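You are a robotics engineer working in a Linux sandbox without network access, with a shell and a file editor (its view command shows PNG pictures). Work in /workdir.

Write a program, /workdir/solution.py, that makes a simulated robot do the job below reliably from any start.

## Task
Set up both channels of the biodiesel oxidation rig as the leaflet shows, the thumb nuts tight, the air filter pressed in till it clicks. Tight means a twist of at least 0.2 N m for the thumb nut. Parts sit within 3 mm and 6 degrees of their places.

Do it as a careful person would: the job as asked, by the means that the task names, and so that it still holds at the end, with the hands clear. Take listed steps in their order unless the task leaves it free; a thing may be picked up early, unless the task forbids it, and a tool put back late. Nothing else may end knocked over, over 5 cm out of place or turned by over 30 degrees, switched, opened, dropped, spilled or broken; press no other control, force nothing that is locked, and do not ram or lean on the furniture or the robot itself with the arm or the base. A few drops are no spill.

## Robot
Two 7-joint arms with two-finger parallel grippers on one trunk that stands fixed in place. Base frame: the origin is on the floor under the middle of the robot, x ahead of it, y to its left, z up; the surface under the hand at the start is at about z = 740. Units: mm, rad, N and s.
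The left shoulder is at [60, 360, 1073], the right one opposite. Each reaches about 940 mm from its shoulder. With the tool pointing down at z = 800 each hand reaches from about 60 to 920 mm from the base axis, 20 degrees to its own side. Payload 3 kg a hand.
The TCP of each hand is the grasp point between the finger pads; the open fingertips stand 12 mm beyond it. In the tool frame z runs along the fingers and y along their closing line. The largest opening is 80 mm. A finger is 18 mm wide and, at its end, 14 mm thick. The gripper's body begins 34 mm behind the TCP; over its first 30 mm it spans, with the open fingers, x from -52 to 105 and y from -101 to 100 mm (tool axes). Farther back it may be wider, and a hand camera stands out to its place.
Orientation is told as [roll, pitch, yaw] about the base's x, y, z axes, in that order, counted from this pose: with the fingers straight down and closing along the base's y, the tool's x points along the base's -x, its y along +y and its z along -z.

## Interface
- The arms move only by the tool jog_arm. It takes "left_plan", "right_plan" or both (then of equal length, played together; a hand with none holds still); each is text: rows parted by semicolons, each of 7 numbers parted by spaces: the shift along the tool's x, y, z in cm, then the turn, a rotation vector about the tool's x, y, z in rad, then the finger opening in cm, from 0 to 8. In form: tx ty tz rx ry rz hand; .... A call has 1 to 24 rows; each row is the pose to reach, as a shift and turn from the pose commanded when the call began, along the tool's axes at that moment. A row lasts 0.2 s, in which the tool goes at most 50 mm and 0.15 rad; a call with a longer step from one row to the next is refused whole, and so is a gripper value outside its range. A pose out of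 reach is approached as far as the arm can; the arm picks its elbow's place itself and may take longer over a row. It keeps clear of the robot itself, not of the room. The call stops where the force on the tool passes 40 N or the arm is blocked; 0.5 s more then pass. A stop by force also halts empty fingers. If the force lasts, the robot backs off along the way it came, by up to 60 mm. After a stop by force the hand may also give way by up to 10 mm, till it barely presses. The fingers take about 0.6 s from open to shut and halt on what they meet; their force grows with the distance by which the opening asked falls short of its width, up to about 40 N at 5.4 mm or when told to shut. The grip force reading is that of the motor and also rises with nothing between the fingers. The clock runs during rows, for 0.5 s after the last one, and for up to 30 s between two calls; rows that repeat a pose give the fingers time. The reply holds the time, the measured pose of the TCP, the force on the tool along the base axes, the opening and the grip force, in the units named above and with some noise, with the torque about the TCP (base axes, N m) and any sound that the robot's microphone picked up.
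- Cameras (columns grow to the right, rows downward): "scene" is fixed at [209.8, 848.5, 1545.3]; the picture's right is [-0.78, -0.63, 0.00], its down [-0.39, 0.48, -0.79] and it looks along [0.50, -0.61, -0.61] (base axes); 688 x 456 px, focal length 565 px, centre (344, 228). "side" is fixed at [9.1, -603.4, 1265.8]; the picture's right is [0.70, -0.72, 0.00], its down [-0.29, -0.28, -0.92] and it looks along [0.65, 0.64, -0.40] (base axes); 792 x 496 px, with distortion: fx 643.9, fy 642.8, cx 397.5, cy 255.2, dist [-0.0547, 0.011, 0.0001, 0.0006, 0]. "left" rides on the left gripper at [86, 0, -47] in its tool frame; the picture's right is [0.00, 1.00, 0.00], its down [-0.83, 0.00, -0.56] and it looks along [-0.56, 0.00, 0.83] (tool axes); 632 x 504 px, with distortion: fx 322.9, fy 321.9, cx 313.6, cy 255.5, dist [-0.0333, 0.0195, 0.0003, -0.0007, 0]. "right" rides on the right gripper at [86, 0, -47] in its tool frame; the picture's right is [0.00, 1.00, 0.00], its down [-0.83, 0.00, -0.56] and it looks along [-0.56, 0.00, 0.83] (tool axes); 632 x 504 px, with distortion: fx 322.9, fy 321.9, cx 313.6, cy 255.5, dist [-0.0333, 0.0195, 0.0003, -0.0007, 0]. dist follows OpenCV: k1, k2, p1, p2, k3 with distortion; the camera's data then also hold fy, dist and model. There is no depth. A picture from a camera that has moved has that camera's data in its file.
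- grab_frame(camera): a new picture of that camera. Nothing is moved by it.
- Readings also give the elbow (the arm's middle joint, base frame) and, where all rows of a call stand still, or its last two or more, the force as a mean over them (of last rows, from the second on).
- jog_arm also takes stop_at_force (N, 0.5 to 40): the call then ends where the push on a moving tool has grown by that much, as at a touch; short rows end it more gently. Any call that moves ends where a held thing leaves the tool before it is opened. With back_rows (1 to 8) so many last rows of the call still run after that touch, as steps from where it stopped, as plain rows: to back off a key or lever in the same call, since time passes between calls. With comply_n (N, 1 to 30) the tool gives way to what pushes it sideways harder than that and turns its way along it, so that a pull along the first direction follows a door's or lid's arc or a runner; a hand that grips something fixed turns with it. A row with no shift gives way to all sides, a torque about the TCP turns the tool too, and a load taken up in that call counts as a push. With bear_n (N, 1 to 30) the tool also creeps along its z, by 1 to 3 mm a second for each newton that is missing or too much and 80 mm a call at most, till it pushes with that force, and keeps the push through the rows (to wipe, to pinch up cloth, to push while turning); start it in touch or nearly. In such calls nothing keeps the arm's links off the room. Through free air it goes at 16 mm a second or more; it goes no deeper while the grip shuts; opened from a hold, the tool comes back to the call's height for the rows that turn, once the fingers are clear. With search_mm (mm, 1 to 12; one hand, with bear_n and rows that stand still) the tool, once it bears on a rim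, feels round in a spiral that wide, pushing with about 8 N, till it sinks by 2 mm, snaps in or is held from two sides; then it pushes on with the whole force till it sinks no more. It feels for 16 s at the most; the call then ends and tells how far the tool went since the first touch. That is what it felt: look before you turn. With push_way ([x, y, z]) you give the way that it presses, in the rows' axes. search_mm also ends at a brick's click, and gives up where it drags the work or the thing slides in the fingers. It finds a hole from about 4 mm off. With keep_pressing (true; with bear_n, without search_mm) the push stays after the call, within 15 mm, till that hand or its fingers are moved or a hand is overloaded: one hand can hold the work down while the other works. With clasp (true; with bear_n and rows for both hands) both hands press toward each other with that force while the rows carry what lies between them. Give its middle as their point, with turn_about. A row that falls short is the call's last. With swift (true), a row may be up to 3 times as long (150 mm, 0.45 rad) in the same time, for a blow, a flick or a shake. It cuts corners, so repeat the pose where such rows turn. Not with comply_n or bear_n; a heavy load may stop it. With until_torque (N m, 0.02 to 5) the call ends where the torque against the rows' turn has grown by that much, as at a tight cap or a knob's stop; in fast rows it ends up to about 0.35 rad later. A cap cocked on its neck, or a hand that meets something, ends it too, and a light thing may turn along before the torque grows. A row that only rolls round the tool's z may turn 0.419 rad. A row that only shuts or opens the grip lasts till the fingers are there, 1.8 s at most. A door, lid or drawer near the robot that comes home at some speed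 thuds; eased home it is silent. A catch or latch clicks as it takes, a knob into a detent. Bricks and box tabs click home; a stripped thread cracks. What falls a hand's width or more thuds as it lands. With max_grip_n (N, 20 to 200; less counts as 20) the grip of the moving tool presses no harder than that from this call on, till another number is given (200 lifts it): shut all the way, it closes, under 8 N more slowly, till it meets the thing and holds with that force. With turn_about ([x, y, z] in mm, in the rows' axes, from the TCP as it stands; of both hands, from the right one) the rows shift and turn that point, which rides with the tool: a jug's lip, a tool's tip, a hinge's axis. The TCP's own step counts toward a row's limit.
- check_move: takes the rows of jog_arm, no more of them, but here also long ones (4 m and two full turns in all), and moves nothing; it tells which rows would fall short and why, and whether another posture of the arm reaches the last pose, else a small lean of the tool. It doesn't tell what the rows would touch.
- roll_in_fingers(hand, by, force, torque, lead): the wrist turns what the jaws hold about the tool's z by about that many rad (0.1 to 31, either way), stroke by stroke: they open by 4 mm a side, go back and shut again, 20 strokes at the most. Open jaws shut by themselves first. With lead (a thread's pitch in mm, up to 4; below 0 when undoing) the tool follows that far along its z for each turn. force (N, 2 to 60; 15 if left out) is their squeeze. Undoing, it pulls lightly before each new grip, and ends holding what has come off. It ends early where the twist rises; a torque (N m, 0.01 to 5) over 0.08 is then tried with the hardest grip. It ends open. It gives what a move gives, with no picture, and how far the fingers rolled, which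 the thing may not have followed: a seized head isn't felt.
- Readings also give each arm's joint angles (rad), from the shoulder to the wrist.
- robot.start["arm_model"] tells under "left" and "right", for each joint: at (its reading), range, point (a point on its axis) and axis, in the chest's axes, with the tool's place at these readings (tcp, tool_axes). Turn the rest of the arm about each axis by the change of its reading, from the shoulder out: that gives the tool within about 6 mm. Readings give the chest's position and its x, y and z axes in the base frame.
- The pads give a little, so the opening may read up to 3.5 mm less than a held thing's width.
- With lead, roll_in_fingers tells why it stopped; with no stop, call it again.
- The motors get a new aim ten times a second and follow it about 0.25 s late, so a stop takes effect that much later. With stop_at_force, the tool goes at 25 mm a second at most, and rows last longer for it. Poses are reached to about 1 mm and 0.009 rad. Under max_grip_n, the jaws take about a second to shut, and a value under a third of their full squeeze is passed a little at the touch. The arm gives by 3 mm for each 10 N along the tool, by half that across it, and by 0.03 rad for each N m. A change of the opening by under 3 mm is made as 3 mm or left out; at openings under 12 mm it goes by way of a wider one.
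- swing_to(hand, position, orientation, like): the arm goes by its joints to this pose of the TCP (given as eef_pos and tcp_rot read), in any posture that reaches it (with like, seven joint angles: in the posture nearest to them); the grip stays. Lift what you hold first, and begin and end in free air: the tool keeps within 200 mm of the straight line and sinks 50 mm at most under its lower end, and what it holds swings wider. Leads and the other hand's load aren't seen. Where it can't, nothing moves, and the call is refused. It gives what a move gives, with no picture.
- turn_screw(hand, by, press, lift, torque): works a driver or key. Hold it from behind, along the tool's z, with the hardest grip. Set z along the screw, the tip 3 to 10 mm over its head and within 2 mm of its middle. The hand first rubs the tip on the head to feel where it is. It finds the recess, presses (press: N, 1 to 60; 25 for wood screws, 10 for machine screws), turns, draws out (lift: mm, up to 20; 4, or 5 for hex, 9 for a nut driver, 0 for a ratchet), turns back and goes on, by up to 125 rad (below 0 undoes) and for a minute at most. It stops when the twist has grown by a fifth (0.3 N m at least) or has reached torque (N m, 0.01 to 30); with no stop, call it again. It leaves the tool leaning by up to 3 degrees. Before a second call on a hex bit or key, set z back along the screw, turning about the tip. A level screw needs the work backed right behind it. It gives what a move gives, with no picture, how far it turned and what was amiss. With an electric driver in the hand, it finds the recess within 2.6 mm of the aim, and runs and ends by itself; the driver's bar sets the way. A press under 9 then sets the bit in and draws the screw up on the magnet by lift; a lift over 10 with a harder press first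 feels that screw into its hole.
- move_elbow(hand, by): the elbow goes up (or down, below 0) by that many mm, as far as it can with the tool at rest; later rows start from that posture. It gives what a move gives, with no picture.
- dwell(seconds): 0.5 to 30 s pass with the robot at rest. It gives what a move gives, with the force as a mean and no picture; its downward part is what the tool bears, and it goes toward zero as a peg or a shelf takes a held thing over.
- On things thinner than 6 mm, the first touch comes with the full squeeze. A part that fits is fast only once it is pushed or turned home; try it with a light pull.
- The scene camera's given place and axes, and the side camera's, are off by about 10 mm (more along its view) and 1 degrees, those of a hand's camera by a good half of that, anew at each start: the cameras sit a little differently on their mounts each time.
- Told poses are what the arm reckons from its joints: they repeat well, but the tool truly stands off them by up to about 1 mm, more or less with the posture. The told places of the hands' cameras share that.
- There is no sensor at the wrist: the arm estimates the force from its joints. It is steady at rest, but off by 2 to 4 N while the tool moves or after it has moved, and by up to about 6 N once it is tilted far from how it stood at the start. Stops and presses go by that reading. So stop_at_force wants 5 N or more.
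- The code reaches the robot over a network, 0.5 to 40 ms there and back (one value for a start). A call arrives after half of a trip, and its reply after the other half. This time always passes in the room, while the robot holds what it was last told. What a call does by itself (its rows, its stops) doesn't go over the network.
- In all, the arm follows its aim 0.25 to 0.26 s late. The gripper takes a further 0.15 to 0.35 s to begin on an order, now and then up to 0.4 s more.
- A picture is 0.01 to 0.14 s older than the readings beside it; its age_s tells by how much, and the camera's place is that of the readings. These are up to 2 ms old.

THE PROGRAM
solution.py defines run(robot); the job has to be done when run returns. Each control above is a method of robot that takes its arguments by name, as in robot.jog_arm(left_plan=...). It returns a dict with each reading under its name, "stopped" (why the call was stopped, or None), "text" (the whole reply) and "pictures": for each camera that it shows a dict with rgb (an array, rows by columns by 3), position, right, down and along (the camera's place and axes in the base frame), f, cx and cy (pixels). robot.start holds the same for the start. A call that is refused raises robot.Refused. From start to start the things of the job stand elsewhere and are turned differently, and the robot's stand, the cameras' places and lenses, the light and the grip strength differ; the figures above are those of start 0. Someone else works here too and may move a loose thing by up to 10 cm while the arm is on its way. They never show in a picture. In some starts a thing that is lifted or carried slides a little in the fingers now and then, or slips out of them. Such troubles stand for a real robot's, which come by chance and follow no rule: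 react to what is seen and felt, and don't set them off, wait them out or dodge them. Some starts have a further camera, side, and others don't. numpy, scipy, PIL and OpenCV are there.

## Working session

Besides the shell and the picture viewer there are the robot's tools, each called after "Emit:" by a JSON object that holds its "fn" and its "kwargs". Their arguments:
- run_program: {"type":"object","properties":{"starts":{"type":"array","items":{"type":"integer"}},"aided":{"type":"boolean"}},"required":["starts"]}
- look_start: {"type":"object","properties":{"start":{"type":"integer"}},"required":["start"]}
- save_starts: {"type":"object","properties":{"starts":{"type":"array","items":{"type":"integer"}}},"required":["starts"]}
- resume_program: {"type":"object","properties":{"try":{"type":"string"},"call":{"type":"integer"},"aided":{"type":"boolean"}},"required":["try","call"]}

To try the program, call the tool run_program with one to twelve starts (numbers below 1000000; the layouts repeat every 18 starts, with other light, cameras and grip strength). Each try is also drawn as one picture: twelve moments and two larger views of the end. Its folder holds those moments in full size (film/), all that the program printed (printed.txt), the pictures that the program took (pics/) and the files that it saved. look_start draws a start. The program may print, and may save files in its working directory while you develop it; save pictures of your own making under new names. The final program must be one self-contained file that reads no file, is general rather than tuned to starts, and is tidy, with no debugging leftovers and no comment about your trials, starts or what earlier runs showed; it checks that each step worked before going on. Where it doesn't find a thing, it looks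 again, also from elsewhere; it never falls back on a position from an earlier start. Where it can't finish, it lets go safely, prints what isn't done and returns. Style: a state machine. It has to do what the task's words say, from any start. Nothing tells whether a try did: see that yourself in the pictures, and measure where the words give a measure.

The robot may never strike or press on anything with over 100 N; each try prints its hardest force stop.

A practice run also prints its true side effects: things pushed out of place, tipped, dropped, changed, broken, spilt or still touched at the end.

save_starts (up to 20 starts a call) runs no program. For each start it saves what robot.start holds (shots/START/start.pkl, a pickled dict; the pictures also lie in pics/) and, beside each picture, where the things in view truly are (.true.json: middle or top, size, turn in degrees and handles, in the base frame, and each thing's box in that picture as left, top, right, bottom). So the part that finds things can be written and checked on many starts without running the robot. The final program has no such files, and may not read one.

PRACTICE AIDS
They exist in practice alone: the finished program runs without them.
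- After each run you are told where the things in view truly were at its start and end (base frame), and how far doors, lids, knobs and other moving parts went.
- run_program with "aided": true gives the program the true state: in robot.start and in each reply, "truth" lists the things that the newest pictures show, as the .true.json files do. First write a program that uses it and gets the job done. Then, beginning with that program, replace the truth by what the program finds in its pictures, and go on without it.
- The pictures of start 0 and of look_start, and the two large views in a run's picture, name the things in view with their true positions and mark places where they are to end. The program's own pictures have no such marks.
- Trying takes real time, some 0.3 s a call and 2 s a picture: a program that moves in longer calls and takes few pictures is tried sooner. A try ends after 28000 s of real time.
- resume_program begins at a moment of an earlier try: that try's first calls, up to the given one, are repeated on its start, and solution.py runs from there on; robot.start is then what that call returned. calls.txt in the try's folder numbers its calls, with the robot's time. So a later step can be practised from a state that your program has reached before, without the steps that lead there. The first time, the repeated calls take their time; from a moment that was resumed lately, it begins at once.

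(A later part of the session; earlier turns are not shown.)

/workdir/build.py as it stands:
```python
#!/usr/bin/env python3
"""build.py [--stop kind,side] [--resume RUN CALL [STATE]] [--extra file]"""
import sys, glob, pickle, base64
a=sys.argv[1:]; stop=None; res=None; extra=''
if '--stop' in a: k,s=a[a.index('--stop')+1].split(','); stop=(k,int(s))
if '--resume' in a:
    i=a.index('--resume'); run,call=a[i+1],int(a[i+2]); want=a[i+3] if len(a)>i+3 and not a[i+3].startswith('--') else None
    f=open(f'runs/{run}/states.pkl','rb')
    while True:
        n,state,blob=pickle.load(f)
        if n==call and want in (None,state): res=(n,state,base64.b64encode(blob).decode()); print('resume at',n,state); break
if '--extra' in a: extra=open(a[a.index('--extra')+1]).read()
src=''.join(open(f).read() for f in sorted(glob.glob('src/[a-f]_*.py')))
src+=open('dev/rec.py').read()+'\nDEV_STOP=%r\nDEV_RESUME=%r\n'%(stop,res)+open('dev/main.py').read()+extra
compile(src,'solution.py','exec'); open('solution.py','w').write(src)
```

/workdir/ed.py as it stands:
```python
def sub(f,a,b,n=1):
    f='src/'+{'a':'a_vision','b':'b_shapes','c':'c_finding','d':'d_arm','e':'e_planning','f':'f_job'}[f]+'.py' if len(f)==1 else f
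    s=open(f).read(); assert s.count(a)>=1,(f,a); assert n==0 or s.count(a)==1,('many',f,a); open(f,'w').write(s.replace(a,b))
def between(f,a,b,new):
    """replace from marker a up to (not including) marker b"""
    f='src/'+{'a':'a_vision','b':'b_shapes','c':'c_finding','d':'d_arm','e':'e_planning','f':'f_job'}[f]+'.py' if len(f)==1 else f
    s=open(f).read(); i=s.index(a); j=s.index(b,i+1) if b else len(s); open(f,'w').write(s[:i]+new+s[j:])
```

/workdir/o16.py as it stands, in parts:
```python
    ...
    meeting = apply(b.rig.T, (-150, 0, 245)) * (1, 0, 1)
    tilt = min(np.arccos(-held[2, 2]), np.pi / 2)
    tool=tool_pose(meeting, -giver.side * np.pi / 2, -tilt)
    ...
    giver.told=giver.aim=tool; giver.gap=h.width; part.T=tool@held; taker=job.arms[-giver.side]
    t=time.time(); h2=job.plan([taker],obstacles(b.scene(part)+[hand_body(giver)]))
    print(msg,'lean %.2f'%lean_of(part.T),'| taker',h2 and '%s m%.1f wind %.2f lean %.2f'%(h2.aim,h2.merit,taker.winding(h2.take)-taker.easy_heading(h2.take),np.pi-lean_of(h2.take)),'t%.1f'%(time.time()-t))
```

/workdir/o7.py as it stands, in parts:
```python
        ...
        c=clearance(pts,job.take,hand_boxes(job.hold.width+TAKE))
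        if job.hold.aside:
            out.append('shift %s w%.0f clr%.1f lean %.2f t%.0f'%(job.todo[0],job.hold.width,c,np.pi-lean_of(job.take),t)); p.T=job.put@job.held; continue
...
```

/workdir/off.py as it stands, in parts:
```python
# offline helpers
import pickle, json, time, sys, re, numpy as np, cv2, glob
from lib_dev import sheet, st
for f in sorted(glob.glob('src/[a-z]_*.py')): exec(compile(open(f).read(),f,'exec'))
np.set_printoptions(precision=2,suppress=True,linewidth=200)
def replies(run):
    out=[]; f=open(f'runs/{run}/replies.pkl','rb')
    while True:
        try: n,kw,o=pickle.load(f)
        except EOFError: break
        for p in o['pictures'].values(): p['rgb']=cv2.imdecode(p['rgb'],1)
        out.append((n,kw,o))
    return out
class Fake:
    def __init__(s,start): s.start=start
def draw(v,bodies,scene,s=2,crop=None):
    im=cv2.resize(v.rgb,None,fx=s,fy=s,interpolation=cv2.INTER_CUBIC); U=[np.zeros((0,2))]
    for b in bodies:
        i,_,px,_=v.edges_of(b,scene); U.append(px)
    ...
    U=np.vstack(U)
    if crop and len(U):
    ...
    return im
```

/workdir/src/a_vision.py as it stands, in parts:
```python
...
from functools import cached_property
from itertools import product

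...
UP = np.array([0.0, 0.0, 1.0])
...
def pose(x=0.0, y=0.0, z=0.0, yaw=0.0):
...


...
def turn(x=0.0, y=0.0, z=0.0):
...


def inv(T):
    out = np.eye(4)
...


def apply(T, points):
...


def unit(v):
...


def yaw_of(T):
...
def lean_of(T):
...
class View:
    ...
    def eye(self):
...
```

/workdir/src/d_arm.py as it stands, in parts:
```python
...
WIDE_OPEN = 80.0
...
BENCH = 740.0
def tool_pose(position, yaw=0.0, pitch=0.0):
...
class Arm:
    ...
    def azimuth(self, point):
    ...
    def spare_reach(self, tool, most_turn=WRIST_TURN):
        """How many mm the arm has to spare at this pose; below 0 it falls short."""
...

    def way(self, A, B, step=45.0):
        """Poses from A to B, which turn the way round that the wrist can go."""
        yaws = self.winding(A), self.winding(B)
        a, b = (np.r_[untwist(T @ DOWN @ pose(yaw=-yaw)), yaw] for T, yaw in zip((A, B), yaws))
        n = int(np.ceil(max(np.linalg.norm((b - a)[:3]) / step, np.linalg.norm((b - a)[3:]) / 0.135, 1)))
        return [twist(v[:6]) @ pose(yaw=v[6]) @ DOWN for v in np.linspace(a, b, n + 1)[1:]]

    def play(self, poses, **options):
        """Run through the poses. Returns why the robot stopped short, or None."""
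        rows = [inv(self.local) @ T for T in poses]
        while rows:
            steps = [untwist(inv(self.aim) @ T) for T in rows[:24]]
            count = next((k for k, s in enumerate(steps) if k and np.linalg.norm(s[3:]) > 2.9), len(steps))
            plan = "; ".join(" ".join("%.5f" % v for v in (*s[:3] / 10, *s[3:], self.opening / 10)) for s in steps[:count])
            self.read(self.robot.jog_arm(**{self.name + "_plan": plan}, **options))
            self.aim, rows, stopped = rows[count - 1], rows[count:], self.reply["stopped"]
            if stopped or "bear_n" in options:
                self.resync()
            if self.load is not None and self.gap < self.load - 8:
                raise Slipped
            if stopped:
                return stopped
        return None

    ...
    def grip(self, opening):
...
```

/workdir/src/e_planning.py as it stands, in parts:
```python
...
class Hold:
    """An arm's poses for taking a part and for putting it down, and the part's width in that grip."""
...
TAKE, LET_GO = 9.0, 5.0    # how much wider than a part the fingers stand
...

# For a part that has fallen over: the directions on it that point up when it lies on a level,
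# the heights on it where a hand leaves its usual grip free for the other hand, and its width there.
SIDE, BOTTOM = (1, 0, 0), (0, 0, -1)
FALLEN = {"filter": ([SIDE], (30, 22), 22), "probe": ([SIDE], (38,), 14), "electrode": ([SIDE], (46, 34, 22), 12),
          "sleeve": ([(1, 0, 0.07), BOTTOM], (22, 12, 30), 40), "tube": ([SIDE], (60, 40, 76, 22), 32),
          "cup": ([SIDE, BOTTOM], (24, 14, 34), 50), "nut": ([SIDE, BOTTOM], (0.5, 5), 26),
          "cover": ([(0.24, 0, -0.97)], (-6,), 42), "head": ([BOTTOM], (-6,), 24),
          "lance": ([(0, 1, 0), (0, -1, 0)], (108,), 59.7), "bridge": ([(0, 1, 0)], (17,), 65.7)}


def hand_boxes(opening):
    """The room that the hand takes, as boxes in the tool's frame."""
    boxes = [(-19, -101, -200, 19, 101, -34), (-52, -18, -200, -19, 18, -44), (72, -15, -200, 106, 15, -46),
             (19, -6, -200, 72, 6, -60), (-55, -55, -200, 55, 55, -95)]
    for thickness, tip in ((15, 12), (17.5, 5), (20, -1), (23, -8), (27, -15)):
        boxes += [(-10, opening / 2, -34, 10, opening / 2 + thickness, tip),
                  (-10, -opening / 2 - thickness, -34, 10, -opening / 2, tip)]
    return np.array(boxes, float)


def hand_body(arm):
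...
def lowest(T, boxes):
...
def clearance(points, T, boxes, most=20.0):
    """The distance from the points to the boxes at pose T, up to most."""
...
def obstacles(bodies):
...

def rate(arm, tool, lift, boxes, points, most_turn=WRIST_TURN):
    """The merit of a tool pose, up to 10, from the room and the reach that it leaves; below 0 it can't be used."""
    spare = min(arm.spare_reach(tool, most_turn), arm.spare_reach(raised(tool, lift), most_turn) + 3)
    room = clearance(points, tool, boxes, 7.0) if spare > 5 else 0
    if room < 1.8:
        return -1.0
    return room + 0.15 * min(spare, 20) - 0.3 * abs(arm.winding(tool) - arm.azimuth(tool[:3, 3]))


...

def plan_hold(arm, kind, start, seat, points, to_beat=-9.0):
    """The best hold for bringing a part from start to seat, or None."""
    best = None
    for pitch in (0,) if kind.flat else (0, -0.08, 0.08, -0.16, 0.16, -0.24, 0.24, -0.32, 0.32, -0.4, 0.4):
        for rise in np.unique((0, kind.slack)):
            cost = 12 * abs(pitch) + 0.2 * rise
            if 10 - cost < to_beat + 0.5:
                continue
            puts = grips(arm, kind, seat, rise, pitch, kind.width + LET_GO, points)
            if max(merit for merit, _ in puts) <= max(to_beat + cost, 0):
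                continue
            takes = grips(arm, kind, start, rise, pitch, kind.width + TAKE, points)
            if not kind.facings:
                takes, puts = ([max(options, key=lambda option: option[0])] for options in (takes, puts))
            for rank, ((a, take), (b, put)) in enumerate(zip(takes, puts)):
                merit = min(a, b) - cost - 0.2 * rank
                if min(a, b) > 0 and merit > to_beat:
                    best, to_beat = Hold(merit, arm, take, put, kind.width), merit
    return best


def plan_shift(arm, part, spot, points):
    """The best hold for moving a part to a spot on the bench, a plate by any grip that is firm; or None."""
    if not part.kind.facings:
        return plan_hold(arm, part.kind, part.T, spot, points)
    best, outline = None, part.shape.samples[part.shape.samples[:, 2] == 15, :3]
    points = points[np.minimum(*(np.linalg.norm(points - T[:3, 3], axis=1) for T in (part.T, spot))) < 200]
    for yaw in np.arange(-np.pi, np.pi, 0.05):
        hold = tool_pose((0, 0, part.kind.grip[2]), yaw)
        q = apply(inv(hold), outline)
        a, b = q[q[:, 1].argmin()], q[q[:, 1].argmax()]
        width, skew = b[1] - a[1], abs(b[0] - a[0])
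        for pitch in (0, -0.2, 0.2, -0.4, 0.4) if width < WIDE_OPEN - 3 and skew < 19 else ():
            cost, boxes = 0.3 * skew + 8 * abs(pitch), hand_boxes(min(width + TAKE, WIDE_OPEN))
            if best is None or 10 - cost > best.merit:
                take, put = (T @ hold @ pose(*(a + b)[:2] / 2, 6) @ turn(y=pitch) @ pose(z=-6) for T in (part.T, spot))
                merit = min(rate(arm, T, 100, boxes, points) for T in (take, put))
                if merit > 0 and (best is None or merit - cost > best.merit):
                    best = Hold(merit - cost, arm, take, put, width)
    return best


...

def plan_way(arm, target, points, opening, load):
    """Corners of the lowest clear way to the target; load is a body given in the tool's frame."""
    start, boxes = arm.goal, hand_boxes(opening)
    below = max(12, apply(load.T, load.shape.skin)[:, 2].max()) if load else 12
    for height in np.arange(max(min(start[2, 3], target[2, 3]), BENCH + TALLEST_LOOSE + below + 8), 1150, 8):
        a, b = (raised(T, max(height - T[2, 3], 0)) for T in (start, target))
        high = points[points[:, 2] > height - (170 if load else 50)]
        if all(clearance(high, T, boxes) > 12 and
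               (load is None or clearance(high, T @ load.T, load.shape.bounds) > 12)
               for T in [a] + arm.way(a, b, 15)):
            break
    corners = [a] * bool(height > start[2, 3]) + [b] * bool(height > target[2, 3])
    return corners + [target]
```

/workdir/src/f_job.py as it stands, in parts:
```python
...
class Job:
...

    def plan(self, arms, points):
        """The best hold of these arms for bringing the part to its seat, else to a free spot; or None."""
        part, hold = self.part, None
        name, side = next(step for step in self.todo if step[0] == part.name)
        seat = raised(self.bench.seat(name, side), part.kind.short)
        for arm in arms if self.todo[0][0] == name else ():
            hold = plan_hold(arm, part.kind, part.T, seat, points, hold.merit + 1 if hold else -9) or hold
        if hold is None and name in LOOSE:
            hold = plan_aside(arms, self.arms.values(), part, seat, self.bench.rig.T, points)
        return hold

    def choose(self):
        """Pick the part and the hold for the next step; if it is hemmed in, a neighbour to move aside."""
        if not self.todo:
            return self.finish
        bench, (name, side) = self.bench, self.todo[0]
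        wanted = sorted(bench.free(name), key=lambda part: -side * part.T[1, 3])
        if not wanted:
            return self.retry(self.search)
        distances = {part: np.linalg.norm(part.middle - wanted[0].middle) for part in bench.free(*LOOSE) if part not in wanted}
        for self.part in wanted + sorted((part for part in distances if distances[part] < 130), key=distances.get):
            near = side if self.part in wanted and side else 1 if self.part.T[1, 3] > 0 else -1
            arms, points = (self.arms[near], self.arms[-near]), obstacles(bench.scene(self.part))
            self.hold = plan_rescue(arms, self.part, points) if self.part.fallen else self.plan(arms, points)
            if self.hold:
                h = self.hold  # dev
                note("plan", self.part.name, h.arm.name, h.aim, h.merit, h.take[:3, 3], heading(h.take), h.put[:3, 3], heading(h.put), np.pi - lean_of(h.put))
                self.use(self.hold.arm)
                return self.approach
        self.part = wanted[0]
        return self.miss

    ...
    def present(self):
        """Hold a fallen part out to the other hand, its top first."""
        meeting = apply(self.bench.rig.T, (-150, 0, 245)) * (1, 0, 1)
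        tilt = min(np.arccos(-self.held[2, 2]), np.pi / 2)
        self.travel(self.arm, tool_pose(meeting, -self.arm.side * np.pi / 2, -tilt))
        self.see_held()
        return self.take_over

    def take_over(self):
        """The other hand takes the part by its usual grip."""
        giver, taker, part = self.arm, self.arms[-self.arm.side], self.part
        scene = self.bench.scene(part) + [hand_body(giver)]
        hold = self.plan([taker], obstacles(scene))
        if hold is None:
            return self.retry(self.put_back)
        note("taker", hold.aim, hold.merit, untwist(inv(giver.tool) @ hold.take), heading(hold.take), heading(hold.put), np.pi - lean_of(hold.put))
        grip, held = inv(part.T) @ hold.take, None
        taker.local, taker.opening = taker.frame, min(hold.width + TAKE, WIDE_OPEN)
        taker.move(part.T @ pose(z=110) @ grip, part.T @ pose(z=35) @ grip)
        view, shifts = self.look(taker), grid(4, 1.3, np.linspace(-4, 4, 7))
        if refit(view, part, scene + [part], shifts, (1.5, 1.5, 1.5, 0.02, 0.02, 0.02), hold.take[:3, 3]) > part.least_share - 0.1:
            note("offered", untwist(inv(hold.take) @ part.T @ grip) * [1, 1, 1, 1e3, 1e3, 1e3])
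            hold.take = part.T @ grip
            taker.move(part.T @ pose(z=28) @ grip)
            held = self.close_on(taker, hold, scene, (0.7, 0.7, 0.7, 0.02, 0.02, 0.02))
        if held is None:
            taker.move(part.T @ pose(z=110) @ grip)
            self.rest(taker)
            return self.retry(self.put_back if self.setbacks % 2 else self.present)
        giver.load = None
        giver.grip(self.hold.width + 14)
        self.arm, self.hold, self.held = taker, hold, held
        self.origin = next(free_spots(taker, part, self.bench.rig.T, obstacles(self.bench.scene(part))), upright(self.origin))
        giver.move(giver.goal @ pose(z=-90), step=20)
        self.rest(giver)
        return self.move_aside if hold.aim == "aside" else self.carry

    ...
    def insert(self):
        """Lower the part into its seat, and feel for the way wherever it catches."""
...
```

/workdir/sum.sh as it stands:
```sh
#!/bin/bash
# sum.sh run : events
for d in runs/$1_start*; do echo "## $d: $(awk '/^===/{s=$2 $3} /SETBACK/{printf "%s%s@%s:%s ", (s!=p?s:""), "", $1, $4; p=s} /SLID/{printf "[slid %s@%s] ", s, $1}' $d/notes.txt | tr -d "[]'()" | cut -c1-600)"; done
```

```bash
cd /workdir && cat > /tmp/e1.py <<'EOF'
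import sys; sys.path.insert(0,'/workdir')
from ed import *
between('e','# For a part that has fallen over','def hand_boxes','''# For a part that has fallen over: the directions on it that point up when it lies on a level,
# and grips (x, z, width) that leave its usual one free for the other hand, the better ones first.
SIDE, BOTTOM = (1, 0, 0), (0, 0, -1)
FALLEN = {"filter": ([SIDE], [(0, 30, 22), (0, 22, 22)]),
          "probe": ([SIDE], [(0, 38, 14)]),
          "sleeve": ([(1, 0, 0.07), BOTTOM], [(0, z, 40) for z in (22, 12, 30)]),
          "tube": ([SIDE], [(0, z, 32) for z in (60, 40, 70, 22)]),
          "cup": ([SIDE, BOTTOM], [(0, z, 50) for z in (24, 14, 34)]),
          "cover": ([(0.24, 0, -0.97)], [(0, -6, 42)]),
          "head": ([BOTTOM], [(0, -6, 24)]),
          "nut": ([BOTTOM], [(0, 0.5, 26)]),
          "lance": ([(0, 1, 0), (0, -1, 0)], [(25, 108, 59.7), (0, 108, 9.7), (50, 108, 9.7)]),
          "electrode": ([SIDE], [(0, z, 12) for z in (46, 34, 22)]),
          "bridge": ([(0, 1, 0)], [(0, 17, 65.7), (28, 17, 9.7), (-28, 17, 9.7)])}


''')
sub('e','''def plan_hold(arm, kind, start, seat, points, to_beat=-9.0):
    """The best hold for bringing a part from start to seat, or None."""''','''def plan_hold(arm, kind, start, seat, crowd, points, to_beat=-9.0):
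    """The best hold for bringing a part from start, clear of the crowd, to seat, clear of the points; or None."""''')
sub('e','kind.width + TAKE, points)','kind.width + TAKE, crowd)')
between('e','def plan_shift','def plan_way','''def plan_shift(arm, part, spot, crowd, points):
    """The best hold for moving a part to a spot on the bench, a plate by any grip that is firm; or None."""
    if not part.kind.facings:
        return plan_hold(arm, part.kind, part.T, spot, crowd, points)
    best, outline = None, part.shape.samples[part.shape.samples[:, 2] == 15, :3]
    crowd, points = within(crowd, part.middle, 200), within(points, spot[:3, 3], 200)
    for yaw in np.arange(-np.pi, np.pi, 0.05):
        hold = tool_pose((0, 0, part.kind.grip[2]), yaw)
        q = apply(inv(hold), outline)
        a, b = q[q[:, 1].argmin()], q[q[:, 1].argmax()]
        width, skew = b[1] - a[1], abs(b[0] - a[0])
        for pitch in (0, -0.2, 0.2, -0.4, 0.4) if width < WIDE_OPEN - 3 and skew < 19 else ():
            cost, boxes = 0.3 * skew + 8 * abs(pitch), hand_boxes(min(width + TAKE, WIDE_OPEN))
            if best is None or 10 - cost > best.merit:
                take, put = (T @ hold @ pose(*(a + b)[:2] / 2, 6) @ turn(y=pitch) @ pose(z=-6) for T in (part.T, spot))
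                merit = min(rate(arm, take, 100, boxes, crowd), rate(arm, put, 100, boxes, points))
                if merit > 0 and (best is None or merit - cost > best.merit):
                    best = Hold(merit - cost, arm, take, put, width)
    return best


def free_spots(arm, part, rig, points):
    """Places on the bench that have room for the part, from the arm's side round to the rig's front."""
    spots = [pose(*apply(rig, (x, y * arm.side, 0))) for y in (*range(230, 480, 30), *range(200, -200, -30))
             for x in (-120, -160, -80)]
    radius, height = part.shape.hi[[0, 2]]
    around = np.array([[-radius, -radius, 0, radius, radius, height]])
    return (spot for spot in spots if arm.reaches(spot[:3, 3]) and clearance(points, spot, around) > 12)


def plan_aside(arms, others, part, seat, rig, crowd, points):
    """A hold for moving a part to a free spot from which one of the others can bring it to its seat; or None."""
    others = [other for other in others if plan_hold(other, part.kind, seat, seat, points, points)]
    for arm in arms:
        spots = (spot @ pose(yaw=yaw_of(seat)) for spot in free_spots(arm, part, rig, points))
        handy = (spot for spot in spots if any(
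            other.reaches(spot[:3, 3]) and plan_hold(other, part.kind, spot, seat, points, points) for other in others))
        for spot in islice(handy, 4):
            hold = plan_shift(arm, part, spot, crowd, points)
            if hold:
                hold.aim = "aside"
                return hold
    return None


def spare_grips(part):
    """Grips on a fallen part, with the camera away from the part's top, as (cost, the tool's pose, width)."""
    axis, on_end = part.T[:3, 2], part.T[2, 2] < -0.9
    for angle in part.kind.facings or np.arange(0, 2 * np.pi, 0.1):
        closing = part.T[:3, :3] @ (np.cos(angle), np.sin(angle), 0)
        along = axis if on_end else unit(closing * closing[2] - UP)
        R = np.eye(4)
        R[:3, :3] = np.c_[np.cross(closing, along), closing, along]
        if abs(closing[2]) < 0.45 and R[:3, 0] @ axis < 0.01:
            for (rank, (x, z, width)), pitch in product(enumerate(FALLEN[part.name][1]), (0,) if on_end else (0, 0.2, -0.2, 0.4, -0.4)):
                take = pose(*apply(part.T, (x, 0, z))) @ R @ turn(y=pitch)
                least = max(BENCH + 1.5 - lowest(take, hand_boxes(min(width + TAKE, WIDE_OPEN))), 0) / -take[2, 2]
                for rise in np.arange(least, 1 if on_end else 9.6, 2):
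                    yield 0.5 * rank + 6 * abs(pitch) + 6 * abs(closing[2]) + 0.3 * rise, take @ pose(z=-rise), width


def plan_rescue(arms, part, points):
    """The best hold for lifting a fallen part and holding it out to the other hand; or None."""
    best, points = None, within(points, part.middle, 220)
    points = np.vstack([points, points - 20 * UP])
    for (cost, take, width), arm in product(sorted(spare_grips(part), key=lambda grip: grip[0]), arms):
        if best is None or 10 - cost > best.merit:
            merit = rate(arm, take, 150, hand_boxes(min(width + TAKE, WIDE_OPEN)), points, np.pi)
            if merit > 0 and (best is None or merit - cost > best.merit):
                best = Hold(merit - cost, arm, take, take, width, "over")
    return best


''')
sub('e','''def rate(arm''','''def within(points, middle, distance):
    return points[np.linalg.norm(points - middle, axis=1) < distance]


def rate(arm''')
sub('a','from itertools import product','from itertools import islice, product')
sub('d','''    def way(self''','''    def reaches(self, point):
        return self.spare_reach(tool_pose(point, self.azimuth(point))) > 10

    def way(self''')
sub('d','self.gap < self.load - 8:','self.gap < max(self.load - 8, self.load / 2):')
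sub('f','''    def plan(self, arms, points):
        """The best hold of these arms for bringing the part to its seat, else to a free spot; or None."""
        part, hold = self.part, None
''','''    def plan(self, arms, hands=()):
        """The best hold of these arms for bringing the part to its seat, else to a free spot; or None."""
        part, hold, scene = self.part, None, self.bench.scene(self.part)
        crowd, points = obstacles(scene + list(hands)), obstacles(scene)
''')
sub('f','part.T, seat, points, hold.merit','part.T, seat, crowd, points, hold.merit')
sub('f','self.bench.rig.T, points)','self.bench.rig.T, crowd, points)')
sub('f','''            arms, points = (self.arms[near], self.arms[-near]), obstacles(bench.scene(self.part))
            self.hold = plan_rescue(arms, self.part, points) if self.part.fallen else self.plan(arms, points)
''','''            arms = self.arms[near], self.arms[-near]
            self.hold = plan_rescue(arms, self.part, obstacles(bench.scene(self.part))) if self.part.fallen else self.plan(arms)
''')
sub('f','hold = self.plan([taker], obstacles(scene))','hold = self.plan([taker], scene[-1:])')
sub('f','min(np.arccos(-self.held[2, 2]), np.pi / 2)','min(np.pi - lean_of(self.held), np.pi / 2)')
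sub('o16.py','min(np.arccos(-held[2, 2]), np.pi / 2)','min(np.pi-lean_of(held), np.pi / 2)')
sub('o16.py','obstacles(b.scene(part)+[hand_body(giver)])','[hand_body(giver)]')
sub('o7.py','job.hold.aside','job.hold.aim=="aside"')
EOF
python3 /tmp/e1.py && (python3 o16.py 1 > /tmp/a.txt & python3 o16.py 2 > /tmp/b.txt; wait; cat /tmp/a.txt /tmp/b.txt)
```

```text
filter 0 up(1, 0, 0) at [ 792. -428.  751.]: right m7.8 wind 2.96 t0.0 | tilt 1.57 spare 258 lean 0.00 | taker seat m9.8 wind 0.69 lean 0.00 t0.2
probe 0 (1, 0, 0) NO PLAN [ 693. -239.  747.] approach cover
sleeve -1 up(1, 0, 0.07) at [ 625. -139.  762.]: left m8.6 wind -1.23 t0.1 | tilt 1.50 spare 260 lean 0.00 | taker seat m5.8 wind -0.27 lean 0.00 t2.5
sleeve 1 (1, 0, 0.07) NO PLAN [618. 180. 762.] approach head
tube -1 up(1, 0, 0) at [838. 443. 756.]: left m5.5 wind -0.93 t0.2 | tilt 1.57 spare 258 lean 0.20 | taker seat m9.9 wind -0.72 lean 0.20 t0.1
tube 1 up(1, 0, 0) at [812. 520. 756.]: left m9.3 wind -1.22 t0.0 | tilt 1.57 spare 259 lean 0.00 | taker seat m8.0 wind -0.66 lean 0.16 t0.2
cup 1 up(1, 0, 0) at [660. 379. 765.]: left m9.6 wind 1.90 t0.0 | tilt 1.57 spare 258 lean 0.00 | taker seat m0.7 wind -0.51 lean 0.32 t0.3
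cup -1 up(0, 0, -1) at [ 704. -291.  775.]: right m10.0 wind -0.77 t0.1 | tilt 1.57 spare 258 lean 1.57 | taker seat m8.6 wind -0.65 lean 1.57 t0.1
cover -1 up(0.24, 0, -0.97) at [ 628. -164.  752.]: right m8.6 wind -0.74 t0.0 | tilt 1.57 spare 258 lean 1.57 | taker seat m6.6 wind 2.75 lean 1.57 t0.0
cover 1 up(0.24, 0, -0.97) at [609. 347. 752.]: left m8.5 wind 0.63 t0.0 | tilt 1.57 spare 258 lean 1.57 | taker aside m9.5 wind 0.73 lean 1.57 t0.1
head 1 up(0, 0, -1) at [618. 214. 748.]: left m10.0 wind 0.73 t0.0 | tilt 1.57 spare 258 lean 1.57 | taker aside m9.6 wind 0.15 lean 1.57 t0.1
head -1 up(0, 0, -1) at [591. -72. 748.]: right m9.9 wind -0.58 t0.0 | tilt 1.57 spare 258 lean 1.57 | taker seat m5.8 wind 2.63 lean 1.57 t0.0
nut -1 up(0, 0, -1) at [586.  93. 747.]: left m10.0 wind 0.73 t0.2 | tilt 1.57 spare 258 lean 1.57 | taker seat m7.8 wind 0.08 lean 1.57 t0.1
nut 1 up(0, 0, -1) at [622.  64. 747.]: left m5.4 wind 1.05 t0.5 | tilt 1.57 spare 258 lean 1.57 | taker aside m9.8 wind 0.07 lean 1.57 t0.4
lance -1 (0, -1, 0) NO PLAN [649. 246. 746.] miss lance
lance 1 up(0, 1, 0) at [626. 323. 746.]: left m6.4 wind 1.59 t0.0 | tilt 1.57 spare 258 lean 0.00 | taker seat m5.3 wind -1.44 lean 0.24 t0.0
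electrode 1 up(1, 0, 0) at [ 655. -187.  749.]: right m7.0 wind -2.13 t0.0 | tilt 1.57 spare 258 lean 0.00 | taker seat m9.7 wind 0.75 lean 0.00 t0.2
electrode -1 up(1, 0, 0) at [ 632. -267.  749.]: right m7.3 wind -2.18 t0.0 | tilt 1.57 spare 258 lean 0.00 | taker seat m8.3 wind 0.77 lean 0.08 t0.2
bridge 1 (0, 1, 0) NO PLAN [ 680. -165.  746.] miss bridge
bridge -1 up(0, 1, 0) at [ 812. -399.  746.]: right m5.6 wind -2.64 t0.0 | tilt 1.57 spare 258 lean 0.00 | taker seat m9.0 wind -1.78 lean 0.00 t0.0
filter 0 (1, 0, 0) NO PLAN [ 680. -260.  751.] approach sleeve
probe 0 (1, 0, 0) NO PLAN [ 830. -344.  747.] miss probe
sleeve -1 up(1, 0, 0.07) at [ 668. -198.  762.]: left m5.1 wind -1.29 t0.8 | tilt 1.10 spare 259 lean 0.00 | taker seat m4.1 wind 0.21 lean 0.08 t4.2
sleeve 1 up(0, 0, -1) at [652. 243. 768.]: left m10.0 wind 0.75 t0.1 | tilt 1.57 spare 258 lean 1.57 | taker None t7.0
tube -1 (1, 0, 0) NO PLAN [712. 279. 756.] approach cover
tube 1 up(1, 0, 0) at [709. 443. 756.]: left m7.9 wind -1.09 t0.0 | tilt 1.57 spare 258 lean 0.00 | taker seat m8.0 wind -0.75 lean 0.16 t0.1
cup 1 up(1, 0, 0) at [662. 416. 765.]: left m9.4 wind 2.61 t0.0 | tilt 1.57 spare 258 lean 0.00 | taker seat m0.8 wind -0.51 lean 0.32 t0.3
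cup -1 up(0, 0, -1) at [ 657. -364.  775.]: right m10.0 wind -0.74 t0.0 | tilt 1.57 spare 258 lean 1.57 | taker seat m8.6 wind -0.64 lean 1.57 t0.1
cover -1 up(0.24, 0, -0.97) at [ 659. -147.  752.]: left m8.5 wind 0.42 t0.0 | tilt 1.57 spare 258 lean 1.57 | taker seat m6.3 wind -0.21 lean 1.57 t0.0
cover 1 up(0.24, 0, -0.97) at [564. 316. 752.]: left m8.5 wind 0.36 t0.0 | tilt 1.57 spare 259 lean 1.57 | taker aside m9.6 wind 0.27 lean 1.57 t0.1
head 1 up(0, 0, -1) at [582. 293. 748.]: left m9.8 wind -0.01 t0.0 | tilt 1.57 spare 258 lean 1.57 | taker aside m9.6 wind 0.38 lean 1.57 t0.1
head -1 up(0, 0, -1) at [578. -91. 748.]: right m9.9 wind -0.32 t0.0 | tilt 1.57 spare 258 lean 1.57 | taker seat m5.8 wind -0.52 lean 1.57 t0.0
nut -1 up(0, 0, -1) at [562.  17. 747.]: left m10.0 wind 0.74 t0.1 | tilt 1.57 spare 258 lean 1.57 | taker seat m7.8 wind 0.05 lean 1.57 t0.1
nut 1 up(0, 0, -1) at [588.  38. 747.]: left m10.0 wind 0.81 t0.2 | tilt 1.57 spare 258 lean 1.57 | taker aside m9.8 wind 0.08 lean 1.57 t0.4
lance -1 (0, -1, 0) NO PLAN [689. 318. 746.] miss lance
lance 1 up(0, -1, 0) at [659. 243. 746.]: left m5.8 wind 2.16 t0.0 | tilt 1.57 spare 258 lean 0.00 | taker seat m5.3 wind 1.82 lean 0.24 t0.0
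electrode 1 up(1, 0, 0) at [ 658. -159.  749.]: right m7.4 wind -1.03 t0.0 | tilt 1.57 spare 259 lean 0.00 | taker seat m9.7 wind 0.77 lean 0.00 t0.1
electrode -1 up(1, 0, 0) at [ 695. -225.  749.]: right m6.5 wind -2.08 t0.0 | tilt 1.57 spare 258 lean 0.00 | taker seat m8.3 wind 0.75 lean 0.08 t0.2
bridge 1 up(0, 1, 0) at [ 684. -254.  746.]: right m5.3 wind 0.38 t0.0 | tilt 1.57 spare 259 lean 0.00 | taker seat m9.6 wind 1.34 lean 0.00 t0.0
bridge -1 up(0, 1, 0) at [ 814. -383.  746.]: right m5.8 wind -1.98 t0.0 | tilt 1.57 spare 258 lean 0.00 | taker seat m9.0 wind -1.78 lean 0.00 t0.0
```

```bash
cd /workdir && python3 o7.py 1 2 3 4 5 6 7 8 9 > /tmp/a.txt 2>&1 & cd /workdir && python3 o7.py 10 11 12 13 14 15 16 17 > /tmp/b.txt 2>&1; wait; cat /tmp/a.txt /tmp/b.txt; cd /workdir; python3 build.py
```

```text
1 ["shift ('head', -1) w63 clr20.0 lean 0.00 t0"]
2 ["('sleeve', 1) clr 4.1"]
3 ["('head', 1) clr 4.5", "shift ('head', -1) w63 clr8.0 lean 0.00 t0"]
4 ["shift ('head', 1) w63 clr20.0 lean 0.00 t0", "('head', -1) clr 2.9"]
5 ["('head', -1) clr 2.7"]
6 ["shift ('head', 1) w63 clr6.0 lean 0.00 t0"]
7 ["('head', 1) clr 4.7", "shift ('head', -1) w63 clr20.0 lean 0.00 t0"]
8 ["shift ('head', 1) w63 clr20.0 lean 0.00 t0"]
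9 ["shift ('head', 1) w63 clr20.0 lean 0.00 t0"]
10 ["shift ('head', 1) w63 clr20.0 lean 0.00 t0", "shift ('head', -1) w63 clr20.0 lean 0.00 t0"]
11 []
12 ["shift ('head', 1) w63 clr20.0 lean 0.00 t0", "shift ('head', -1) w63 clr20.0 lean 0.00 t0"]
13 []
14 ["('head', 1) clr 2.8", "shift ('head', -1) w60 clr7.5 lean 0.20 t1"]
15 ["shift ('head', -1) w63 clr20.0 lean 0.00 t0"]
16 ["('sleeve', 1) clr 3.5", "shift ('head', 1) w63 clr11.1 lean 0.00 t0"]
17 ["shift ('head', 1) w63 clr20.0 lean 0.00 t0", "('head', -1) clr 3.7"]
```

Emit:
{"fn": "run_program", "kwargs": {"starts": [15,1,10,14]}}

```text
start 15: the program ran to its end; ended at 912 s after 343 calls; force stops 0; side effects: none; picture: runs/015_start15/film.png
truly, at the start (base frame, mm): heat sleeve middle [677.0, 260.0, 769.0], turned -103.0 degrees; reaction tube middle [775.0, 407.0, 806.0], turned -90.0 degrees; measuring cup middle [690.0, 439.0, 775.0], turned -94.0 degrees; cup cover middle [595.0, 362.0, 752.0], turned -122.0 degrees; tube head middle [605.0, 248.0, 747.0], turned 86.0 degrees; air lance middle [780.0, 300.0, 817.0], turned 0.0 degrees; electrode middle [757.0, -160.0, 788.0], turned -90.0 degrees; vapour bridge middle [807.0, -190.0, 796.0], turned -90.0 degrees; heat sleeve middle [680.0, -176.0, 769.0], turned -99.0 degrees; reaction tube middle [775.0, 347.0, 806.0], turned -90.0 degrees; measuring cup middle [563.0, -294.0, 775.0], turned -115.0 degrees; cup cover middle [574.0, -181.0, 752.0], turned 95.0 degrees; tube head middle [577.0, -83.0, 747.0], turned -85.0 degrees; air lance middle [780.0, 258.0, 817.0], turned 0.0 degrees; electrode middle [757.0, -210.0, 788.0], turned -90.0 degrees; vapour bridge middle [807.0, -290.0, 796.0], turned -90.0 degrees
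truly, at the end (base frame, mm): heat sleeve middle [725.0, 92.0, 779.0], turned -156.0 degrees; reaction tube middle [724.0, 92.0, 813.0], turned -155.0 degrees; measuring cup middle [726.0, 167.0, 830.0], turned -156.0 degrees; cup cover middle [725.0, 156.0, 870.0], turned -89.0 degrees; tube head middle [725.0, 104.0, 874.0], turned 89.0 degrees; air lance middle [750.0, 85.0, 850.0], turned 1.0 degrees; electrode middle [725.0, 176.0, 857.0], turned -125.0 degrees; vapour bridge middle [725.0, 127.0, 895.0], turned -91.0 degrees; heat sleeve middle [725.0, 8.0, 779.0], turned -54.0 degrees; reaction tube middle [725.0, 9.0, 813.0], turned -76.0 degrees; measuring cup middle [724.0, -67.0, 830.0], turned -73.0 degrees; cup cover middle [724.0, -56.0, 870.0], turned 89.0 degrees; tube head middle [725.0, -4.0, 874.0], turned -89.0 degrees; air lance middle [750.0, 16.0, 850.0], turned 0.0 degrees; electrode middle [724.0, -76.0, 857.0], turned -22.0 degrees; vapour bridge middle [725.0, -27.0, 895.0], turned 89.0 degrees

start 1: the program ran to its end; ended at 891 s after 340 calls; force stops 0; side effects: none; picture: runs/015_start1/film.png
truly, at the start (base frame, mm): heat sleeve middle [688.0, 245.0, 769.0], turned -97.0 degrees; reaction tube middle [775.0, 407.0, 806.0], turned -90.0 degrees; measuring cup middle [652.0, 408.0, 775.0], turned -83.0 degrees; cup cover middle [592.0, 290.0, 752.0], turned -106.0 degrees; tube head middle [563.0, 179.0, 747.0], turned 111.0 degrees; air lance middle [780.0, 300.0, 817.0], turned 0.0 degrees; electrode middle [757.0, -160.0, 788.0], turned -90.0 degrees; vapour bridge middle [807.0, -190.0, 796.0], turned -90.0 degrees; heat sleeve middle [682.0, -164.0, 769.0], turned -86.0 degrees; reaction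 tube middle [775.0, 347.0, 806.0], turned -90.0 degrees; measuring cup middle [635.0, -313.0, 775.0], turned -94.0 degrees; cup cover middle [590.0, -179.0, 752.0], turned 67.0 degrees; tube head middle [586.0, -79.0, 747.0], turned -89.0 degrees; air lance middle [780.0, 258.0, 817.0], turned 0.0 degrees; electrode middle [757.0, -210.0, 788.0], turned -90.0 degrees; vapour bridge middle [807.0, -290.0, 796.0], turned -90.0 degrees
truly, at the end (base frame, mm): heat sleeve middle [725.0, 92.0, 779.0], turned 141.0 degrees; reaction tube middle [724.0, 92.0, 813.0], turned -157.0 degrees; measuring cup middle [725.0, 167.0, 830.0], turned -140.0 degrees; cup cover middle [725.0, 156.0, 870.0], turned -90.0 degrees; tube head middle [725.0, 105.0, 874.0], turned 88.0 degrees; air lance middle [750.0, 85.0, 850.0], turned 0.0 degrees; electrode middle [726.0, 176.0, 857.0], turned -72.0 degrees; vapour bridge middle [725.0, 127.0, 895.0], turned -91.0 degrees; heat sleeve middle [725.0, 8.0, 779.0], turned -41.0 degrees; reaction tube middle [725.0, 8.0, 813.0], turned -75.0 degrees; measuring cup middle [726.0, -67.0, 830.0], turned -49.0 degrees; cup cover middle [726.0, -56.0, 870.0], turned 90.0 degrees; tube head middle [725.0, -4.0, 874.0], turned -90.0 degrees; air lance middle [751.0, 15.0, 850.0], turned 0.0 degrees; electrode middle [726.0, -76.0, 857.0], turned -22.0 degrees; vapour bridge middle [726.0, -27.0, 895.0], turned 91.0 degrees

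start 10: the program ran to its end; ended at 1074 s after 428 calls; force stops 0; side effects: none; picture: runs/015_start10/film.png
truly, at the start (base frame, mm): heat sleeve middle [685.0, 245.0, 769.0], turned -84.0 degrees; reaction tube middle [775.0, 407.0, 806.0], turned -90.0 degrees; measuring cup middle [610.0, 408.0, 775.0], turned -110.0 degrees; cup cover middle [565.0, 309.0, 752.0], turned -102.0 degrees; tube head middle [576.0, 203.0, 747.0], turned 80.0 degrees; air lance middle [780.0, 300.0, 817.0], turned 0.0 degrees; electrode middle [757.0, -160.0, 788.0], turned -90.0 degrees; vapour bridge middle [807.0, -190.0, 796.0], turned -90.0 degrees; heat sleeve middle [698.0, -160.0, 769.0], turned -107.0 degrees; reaction tube middle [775.0, 347.0, 806.0], turned -90.0 degrees; measuring cup middle [675.0, -308.0, 775.0], turned -116.0 degrees; cup cover middle [588.0, -196.0, 752.0], turned 89.0 degrees; tube head middle [593.0, -63.0, 747.0], turned -92.0 degrees; air lance middle [780.0, 258.0, 817.0], turned 0.0 degrees; electrode middle [757.0, -210.0, 788.0], turned -90.0 degrees; vapour bridge middle [807.0, -290.0, 796.0], turned -90.0 degrees
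truly, at the end (base frame, mm): heat sleeve middle [725.0, 91.0, 779.0], turned 158.0 degrees; reaction tube middle [724.0, 92.0, 813.0], turned -156.0 degrees; measuring cup middle [725.0, 167.0, 830.0], turned -168.0 degrees; cup cover middle [725.0, 155.0, 870.0], turned -90.0 degrees; tube head middle [724.0, 104.0, 874.0], turned 90.0 degrees; air lance middle [750.0, 85.0, 850.0], turned 1.0 degrees; electrode middle [725.0, 175.0, 857.0], turned -72.0 degrees; vapour bridge middle [725.0, 126.0, 895.0], turned -91.0 degrees; heat sleeve middle [725.0, 8.0, 779.0], turned -62.0 degrees; reaction tube middle [725.0, 9.0, 813.0], turned -76.0 degrees; measuring cup middle [726.0, -67.0, 830.0], turned -72.0 degrees; cup cover middle [725.0, -56.0, 870.0], turned 90.0 degrees; tube head middle [725.0, -4.0, 874.0], turned -90.0 degrees; air lance middle [751.0, 15.0, 850.0], turned 0.0 degrees; electrode middle [726.0, -76.0, 857.0], turned -21.0 degrees; vapour bridge middle [726.0, -27.0, 895.0], turned 90.0 degrees

start 14: the program ran to its end; ended at 935 s after 360 calls; force stops 0; side effects: none; picture: runs/015_start14/film.png
truly, at the start (base frame, mm): heat sleeve middle [665.0, 304.0, 769.0], turned -104.0 degrees; reaction tube middle [775.0, 407.0, 806.0], turned -90.0 degrees; measuring cup middle [608.0, 404.0, 775.0], turned -111.0 degrees; cup cover middle [575.0, 276.0, 752.0], turned -96.0 degrees; tube head middle [560.0, 152.0, 747.0], turned 100.0 degrees; air lance middle [780.0, 300.0, 817.0], turned 0.0 degrees; electrode middle [757.0, -160.0, 788.0], turned -90.0 degrees; vapour bridge middle [807.0, -190.0, 796.0], turned -90.0 degrees; heat sleeve middle [697.0, -168.0, 769.0], turned -64.0 degrees; reaction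 tube middle [775.0, 347.0, 806.0], turned -90.0 degrees; measuring cup middle [685.0, -303.0, 775.0], turned -88.0 degrees; cup cover middle [591.0, -212.0, 752.0], turned 105.0 degrees; tube head middle [639.0, -56.0, 747.0], turned -61.0 degrees; air lance middle [780.0, 258.0, 817.0], turned 0.0 degrees; electrode middle [757.0, -210.0, 788.0], turned -90.0 degrees; vapour bridge middle [807.0, -290.0, 796.0], turned -90.0 degrees
truly, at the end (base frame, mm): heat sleeve middle [725.0, 91.0, 779.0], turned -161.0 degrees; reaction tube middle [724.0, 91.0, 813.0], turned -158.0 degrees; measuring cup middle [725.0, 166.0, 830.0], turned -169.0 degrees; cup cover middle [725.0, 156.0, 870.0], turned -91.0 degrees; tube head middle [725.0, 104.0, 874.0], turned 90.0 degrees; air lance middle [750.0, 85.0, 850.0], turned 0.0 degrees; electrode middle [726.0, 176.0, 857.0], turned -135.0 degrees; vapour bridge middle [725.0, 126.0, 895.0], turned -90.0 degrees; heat sleeve middle [725.0, 8.0, 779.0], turned -20.0 degrees; reaction tube middle [724.0, 8.0, 813.0], turned -76.0 degrees; measuring cup middle [725.0, -67.0, 830.0], turned -44.0 degrees; cup cover middle [725.0, -56.0, 870.0], turned 89.0 degrees; tube head middle [725.0, -4.0, 874.0], turned -89.0 degrees; air lance middle [750.0, 15.0, 850.0], turned 0.0 degrees; electrode middle [725.0, -75.0, 857.0], turned -22.0 degrees; vapour bridge middle [725.0, -27.0, 895.0], turned 90.0 degrees
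```

```bash
cd /workdir && ./sum.sh 015; for s in 15 1 10 14; do grep -h -e rolled -e PRINT -e Traceback runs/015_start$s/notes.txt | cut -c1-420; echo; done | head -40; grep -h -i -o "heard.*" runs/015_start*/log.txt | cut -c1-80 | sort | uniq -c
```

```text
## runs/015_start1: head,-1@200:choose 
## runs/015_start10: tube,-1@98:recover @98:search cover,1@171:search slid cover,1@184 head,1@200:choose @215:search @219:choose @229:choose @232:choose head,-1@259:choose @274:search @286:choose @289:choose slid electrode,-1@390 
## runs/015_start14: head,-1@197:choose nut,-1@227:search @231:search nut,1@252:approach @255:search 
## runs/015_start15: slid tube,1@111 slid cover,-1@155 slid head,1@192 head,-1@208:choose 
 234 rolled ['chest axes: [[1.0, 0.0, 0.0], [0.0, 1.0, 0.0], [0.0, 0.0, 1.0]]', 'fingers rolled: 18.675', 'strokes: 7'] [-0.65  0.13  4.53]
 235 rolled ['chest axes: [[1.0, 0.0, 0.0], [0.0, 1.0, 0.0], [0.0, 0.0, 1.0]]', 'fingers rolled: 15.708', 'strokes: 6'] [-0.52  0.7   1.73]
 236 rolled ['fingers rolled: 4.922', 'strokes: 4', 'stopped: the twist at the wrist rose to the torque asked for'] [-0.64 -0.32  1.52]
 251 rolled ['chest axes: [[1.0, 0.0, 0.0], [0.0, 1.0, 0.0], [0.0, 0.0, 1.0]]', 'fingers rolled: 18.151', 'strokes: 7'] [-1.28  0.13  3.99]
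 252 rolled ['chest axes: [[1.0, 0.0, 0.0], [0.0, 1.0, 0.0], [0.0, 0.0, 1.0]]', 'fingers rolled: 15.708', 'strokes: 6'] [-1.86  0.82  0.3 ]
 253 rolled ['fingers rolled: 4.992', 'strokes: 4', 'stopped: the twist at the wrist rose to the torque asked for'] [-1.82 -0.46 -0.7 ]

 224 rolled ['chest axes: [[1.0, 0.0, 0.0], [0.0, 1.0, 0.0], [0.0, 0.0, 1.0]]', 'fingers rolled: 18.85', 'strokes: 7'] [0.28 1.06 4.75]
 225 rolled ['chest axes: [[1.0, 0.0, 0.0], [0.0, 1.0, 0.0], [0.0, 0.0, 1.0]]', 'fingers rolled: 15.708', 'strokes: 6'] [0.25 1.84 3.46]
 226 rolled ['fingers rolled: 4.206', 'strokes: 4', 'stopped: the twist at the wrist rose to the torque asked for'] [-0.61 -0.03  2.76]
 242 rolled ['chest axes: [[1.0, 0.0, 0.0], [0.0, 1.0, 0.0], [0.0, 0.0, 1.0]]', 'fingers rolled: 18.326', 'strokes: 7'] [-0.95 -0.13  6.21]
 243 rolled ['chest axes: [[1.0, 0.0, 0.0], [0.0, 1.0, 0.0], [0.0, 0.0, 1.0]]', 'fingers rolled: 15.533', 'strokes: 6'] [-0.66 -0.33  4.31]
 244 rolled ['fingers rolled: 4.468', 'strokes: 4', 'stopped: the twist at the wrist rose to the torque asked for'] [-0.29 -1.04  4.01]

 313 rolled ['chest axes: [[1.0, 0.0, 0.0], [0.0, 1.0, 0.0], [0.0, 0.0, 1.0]]', 'fingers rolled: 18.675', 'strokes: 7'] [-0.77  0.4   5.97]
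 314 rolled ['chest axes: [[1.0, 0.0, 0.0], [0.0, 1.0, 0.0], [0.0, 0.0, 1.0]]', 'fingers rolled: 15.708', 'strokes: 6'] [-2.05  1.45  1.97]
 315 rolled ['fingers rolled: 5.69', 'strokes: 5', 'stopped: the twist at the wrist rose to the torque asked for'] [-1.61  0.79 -0.41]
 330 rolled ['chest axes: [[1.0, 0.0, 0.0], [0.0, 1.0, 0.0], [0.0, 0.0, 1.0]]', 'fingers rolled: 18.151', 'strokes: 7'] [-1.13 -0.08  3.61]
 331 rolled ['chest axes: [[1.0, 0.0, 0.0], [0.0, 1.0, 0.0], [0.0, 0.0, 1.0]]', 'fingers rolled: 15.708', 'strokes: 6'] [-0.79 -0.4   1.5 ]
 332 rolled ['fingers rolled: 7.575', 'strokes: 6', 'stopped: the twist at the wrist rose to the torque asked for'] [-0.5  -1.73  1.41]

 223 rolled ['chest axes: [[1.0, 0.0, 0.0], [0.0, 1.0, 0.0], [0.0, 0.0, 1.0]]', 'fingers rolled: 18.675', 'strokes: 7'] [ 0.64 -0.54  2.25]
 224 rolled ['chest axes: [[1.0, 0.0, 0.0], [0.0, 1.0, 0.0], [0.0, 0.0, 1.0]]', 'fingers rolled: 15.708', 'strokes: 6'] [ 0.68 -1.2  -1.74]
 225 rolled ['chest axes: [[1.0, 0.0, 0.0], [0.0, 1.0, 0.0], [0.0, 0.0, 1.0]]', 'fingers rolled: 1.292', 'strokes: 2'] [ 0.73 -0.48 -2.15]
 241 rolled ['fingers rolled: 7.173', 'strokes: 6', 'stopped: the twist at the wrist rose to the torque asked for'] [-0.37 -0.5  -0.59]
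 268 rolled ['chest axes: [[1.0, 0.0, 0.0], [0.0, 1.0, 0.0], [0.0, 0.0, 1.0]]', 'fingers rolled: 18.326', 'strokes: 7'] [-1.48  0.24  5.03]
 269 rolled ['chest axes: [[1.0, 0.0, 0.0], [0.0, 1.0, 0.0], [0.0, 0.0, 1.0]]', 'fingers rolled: 15.533', 'strokes: 6'] [-1.43 -0.02  3.13]
 270 rolled ['fingers rolled: 4.468', 'strokes: 4', 'stopped: the twist at the wrist rose to the torque asked for'] [-0.65 -0.62  2.03]

      4 heard']
      4 heard: snap
```

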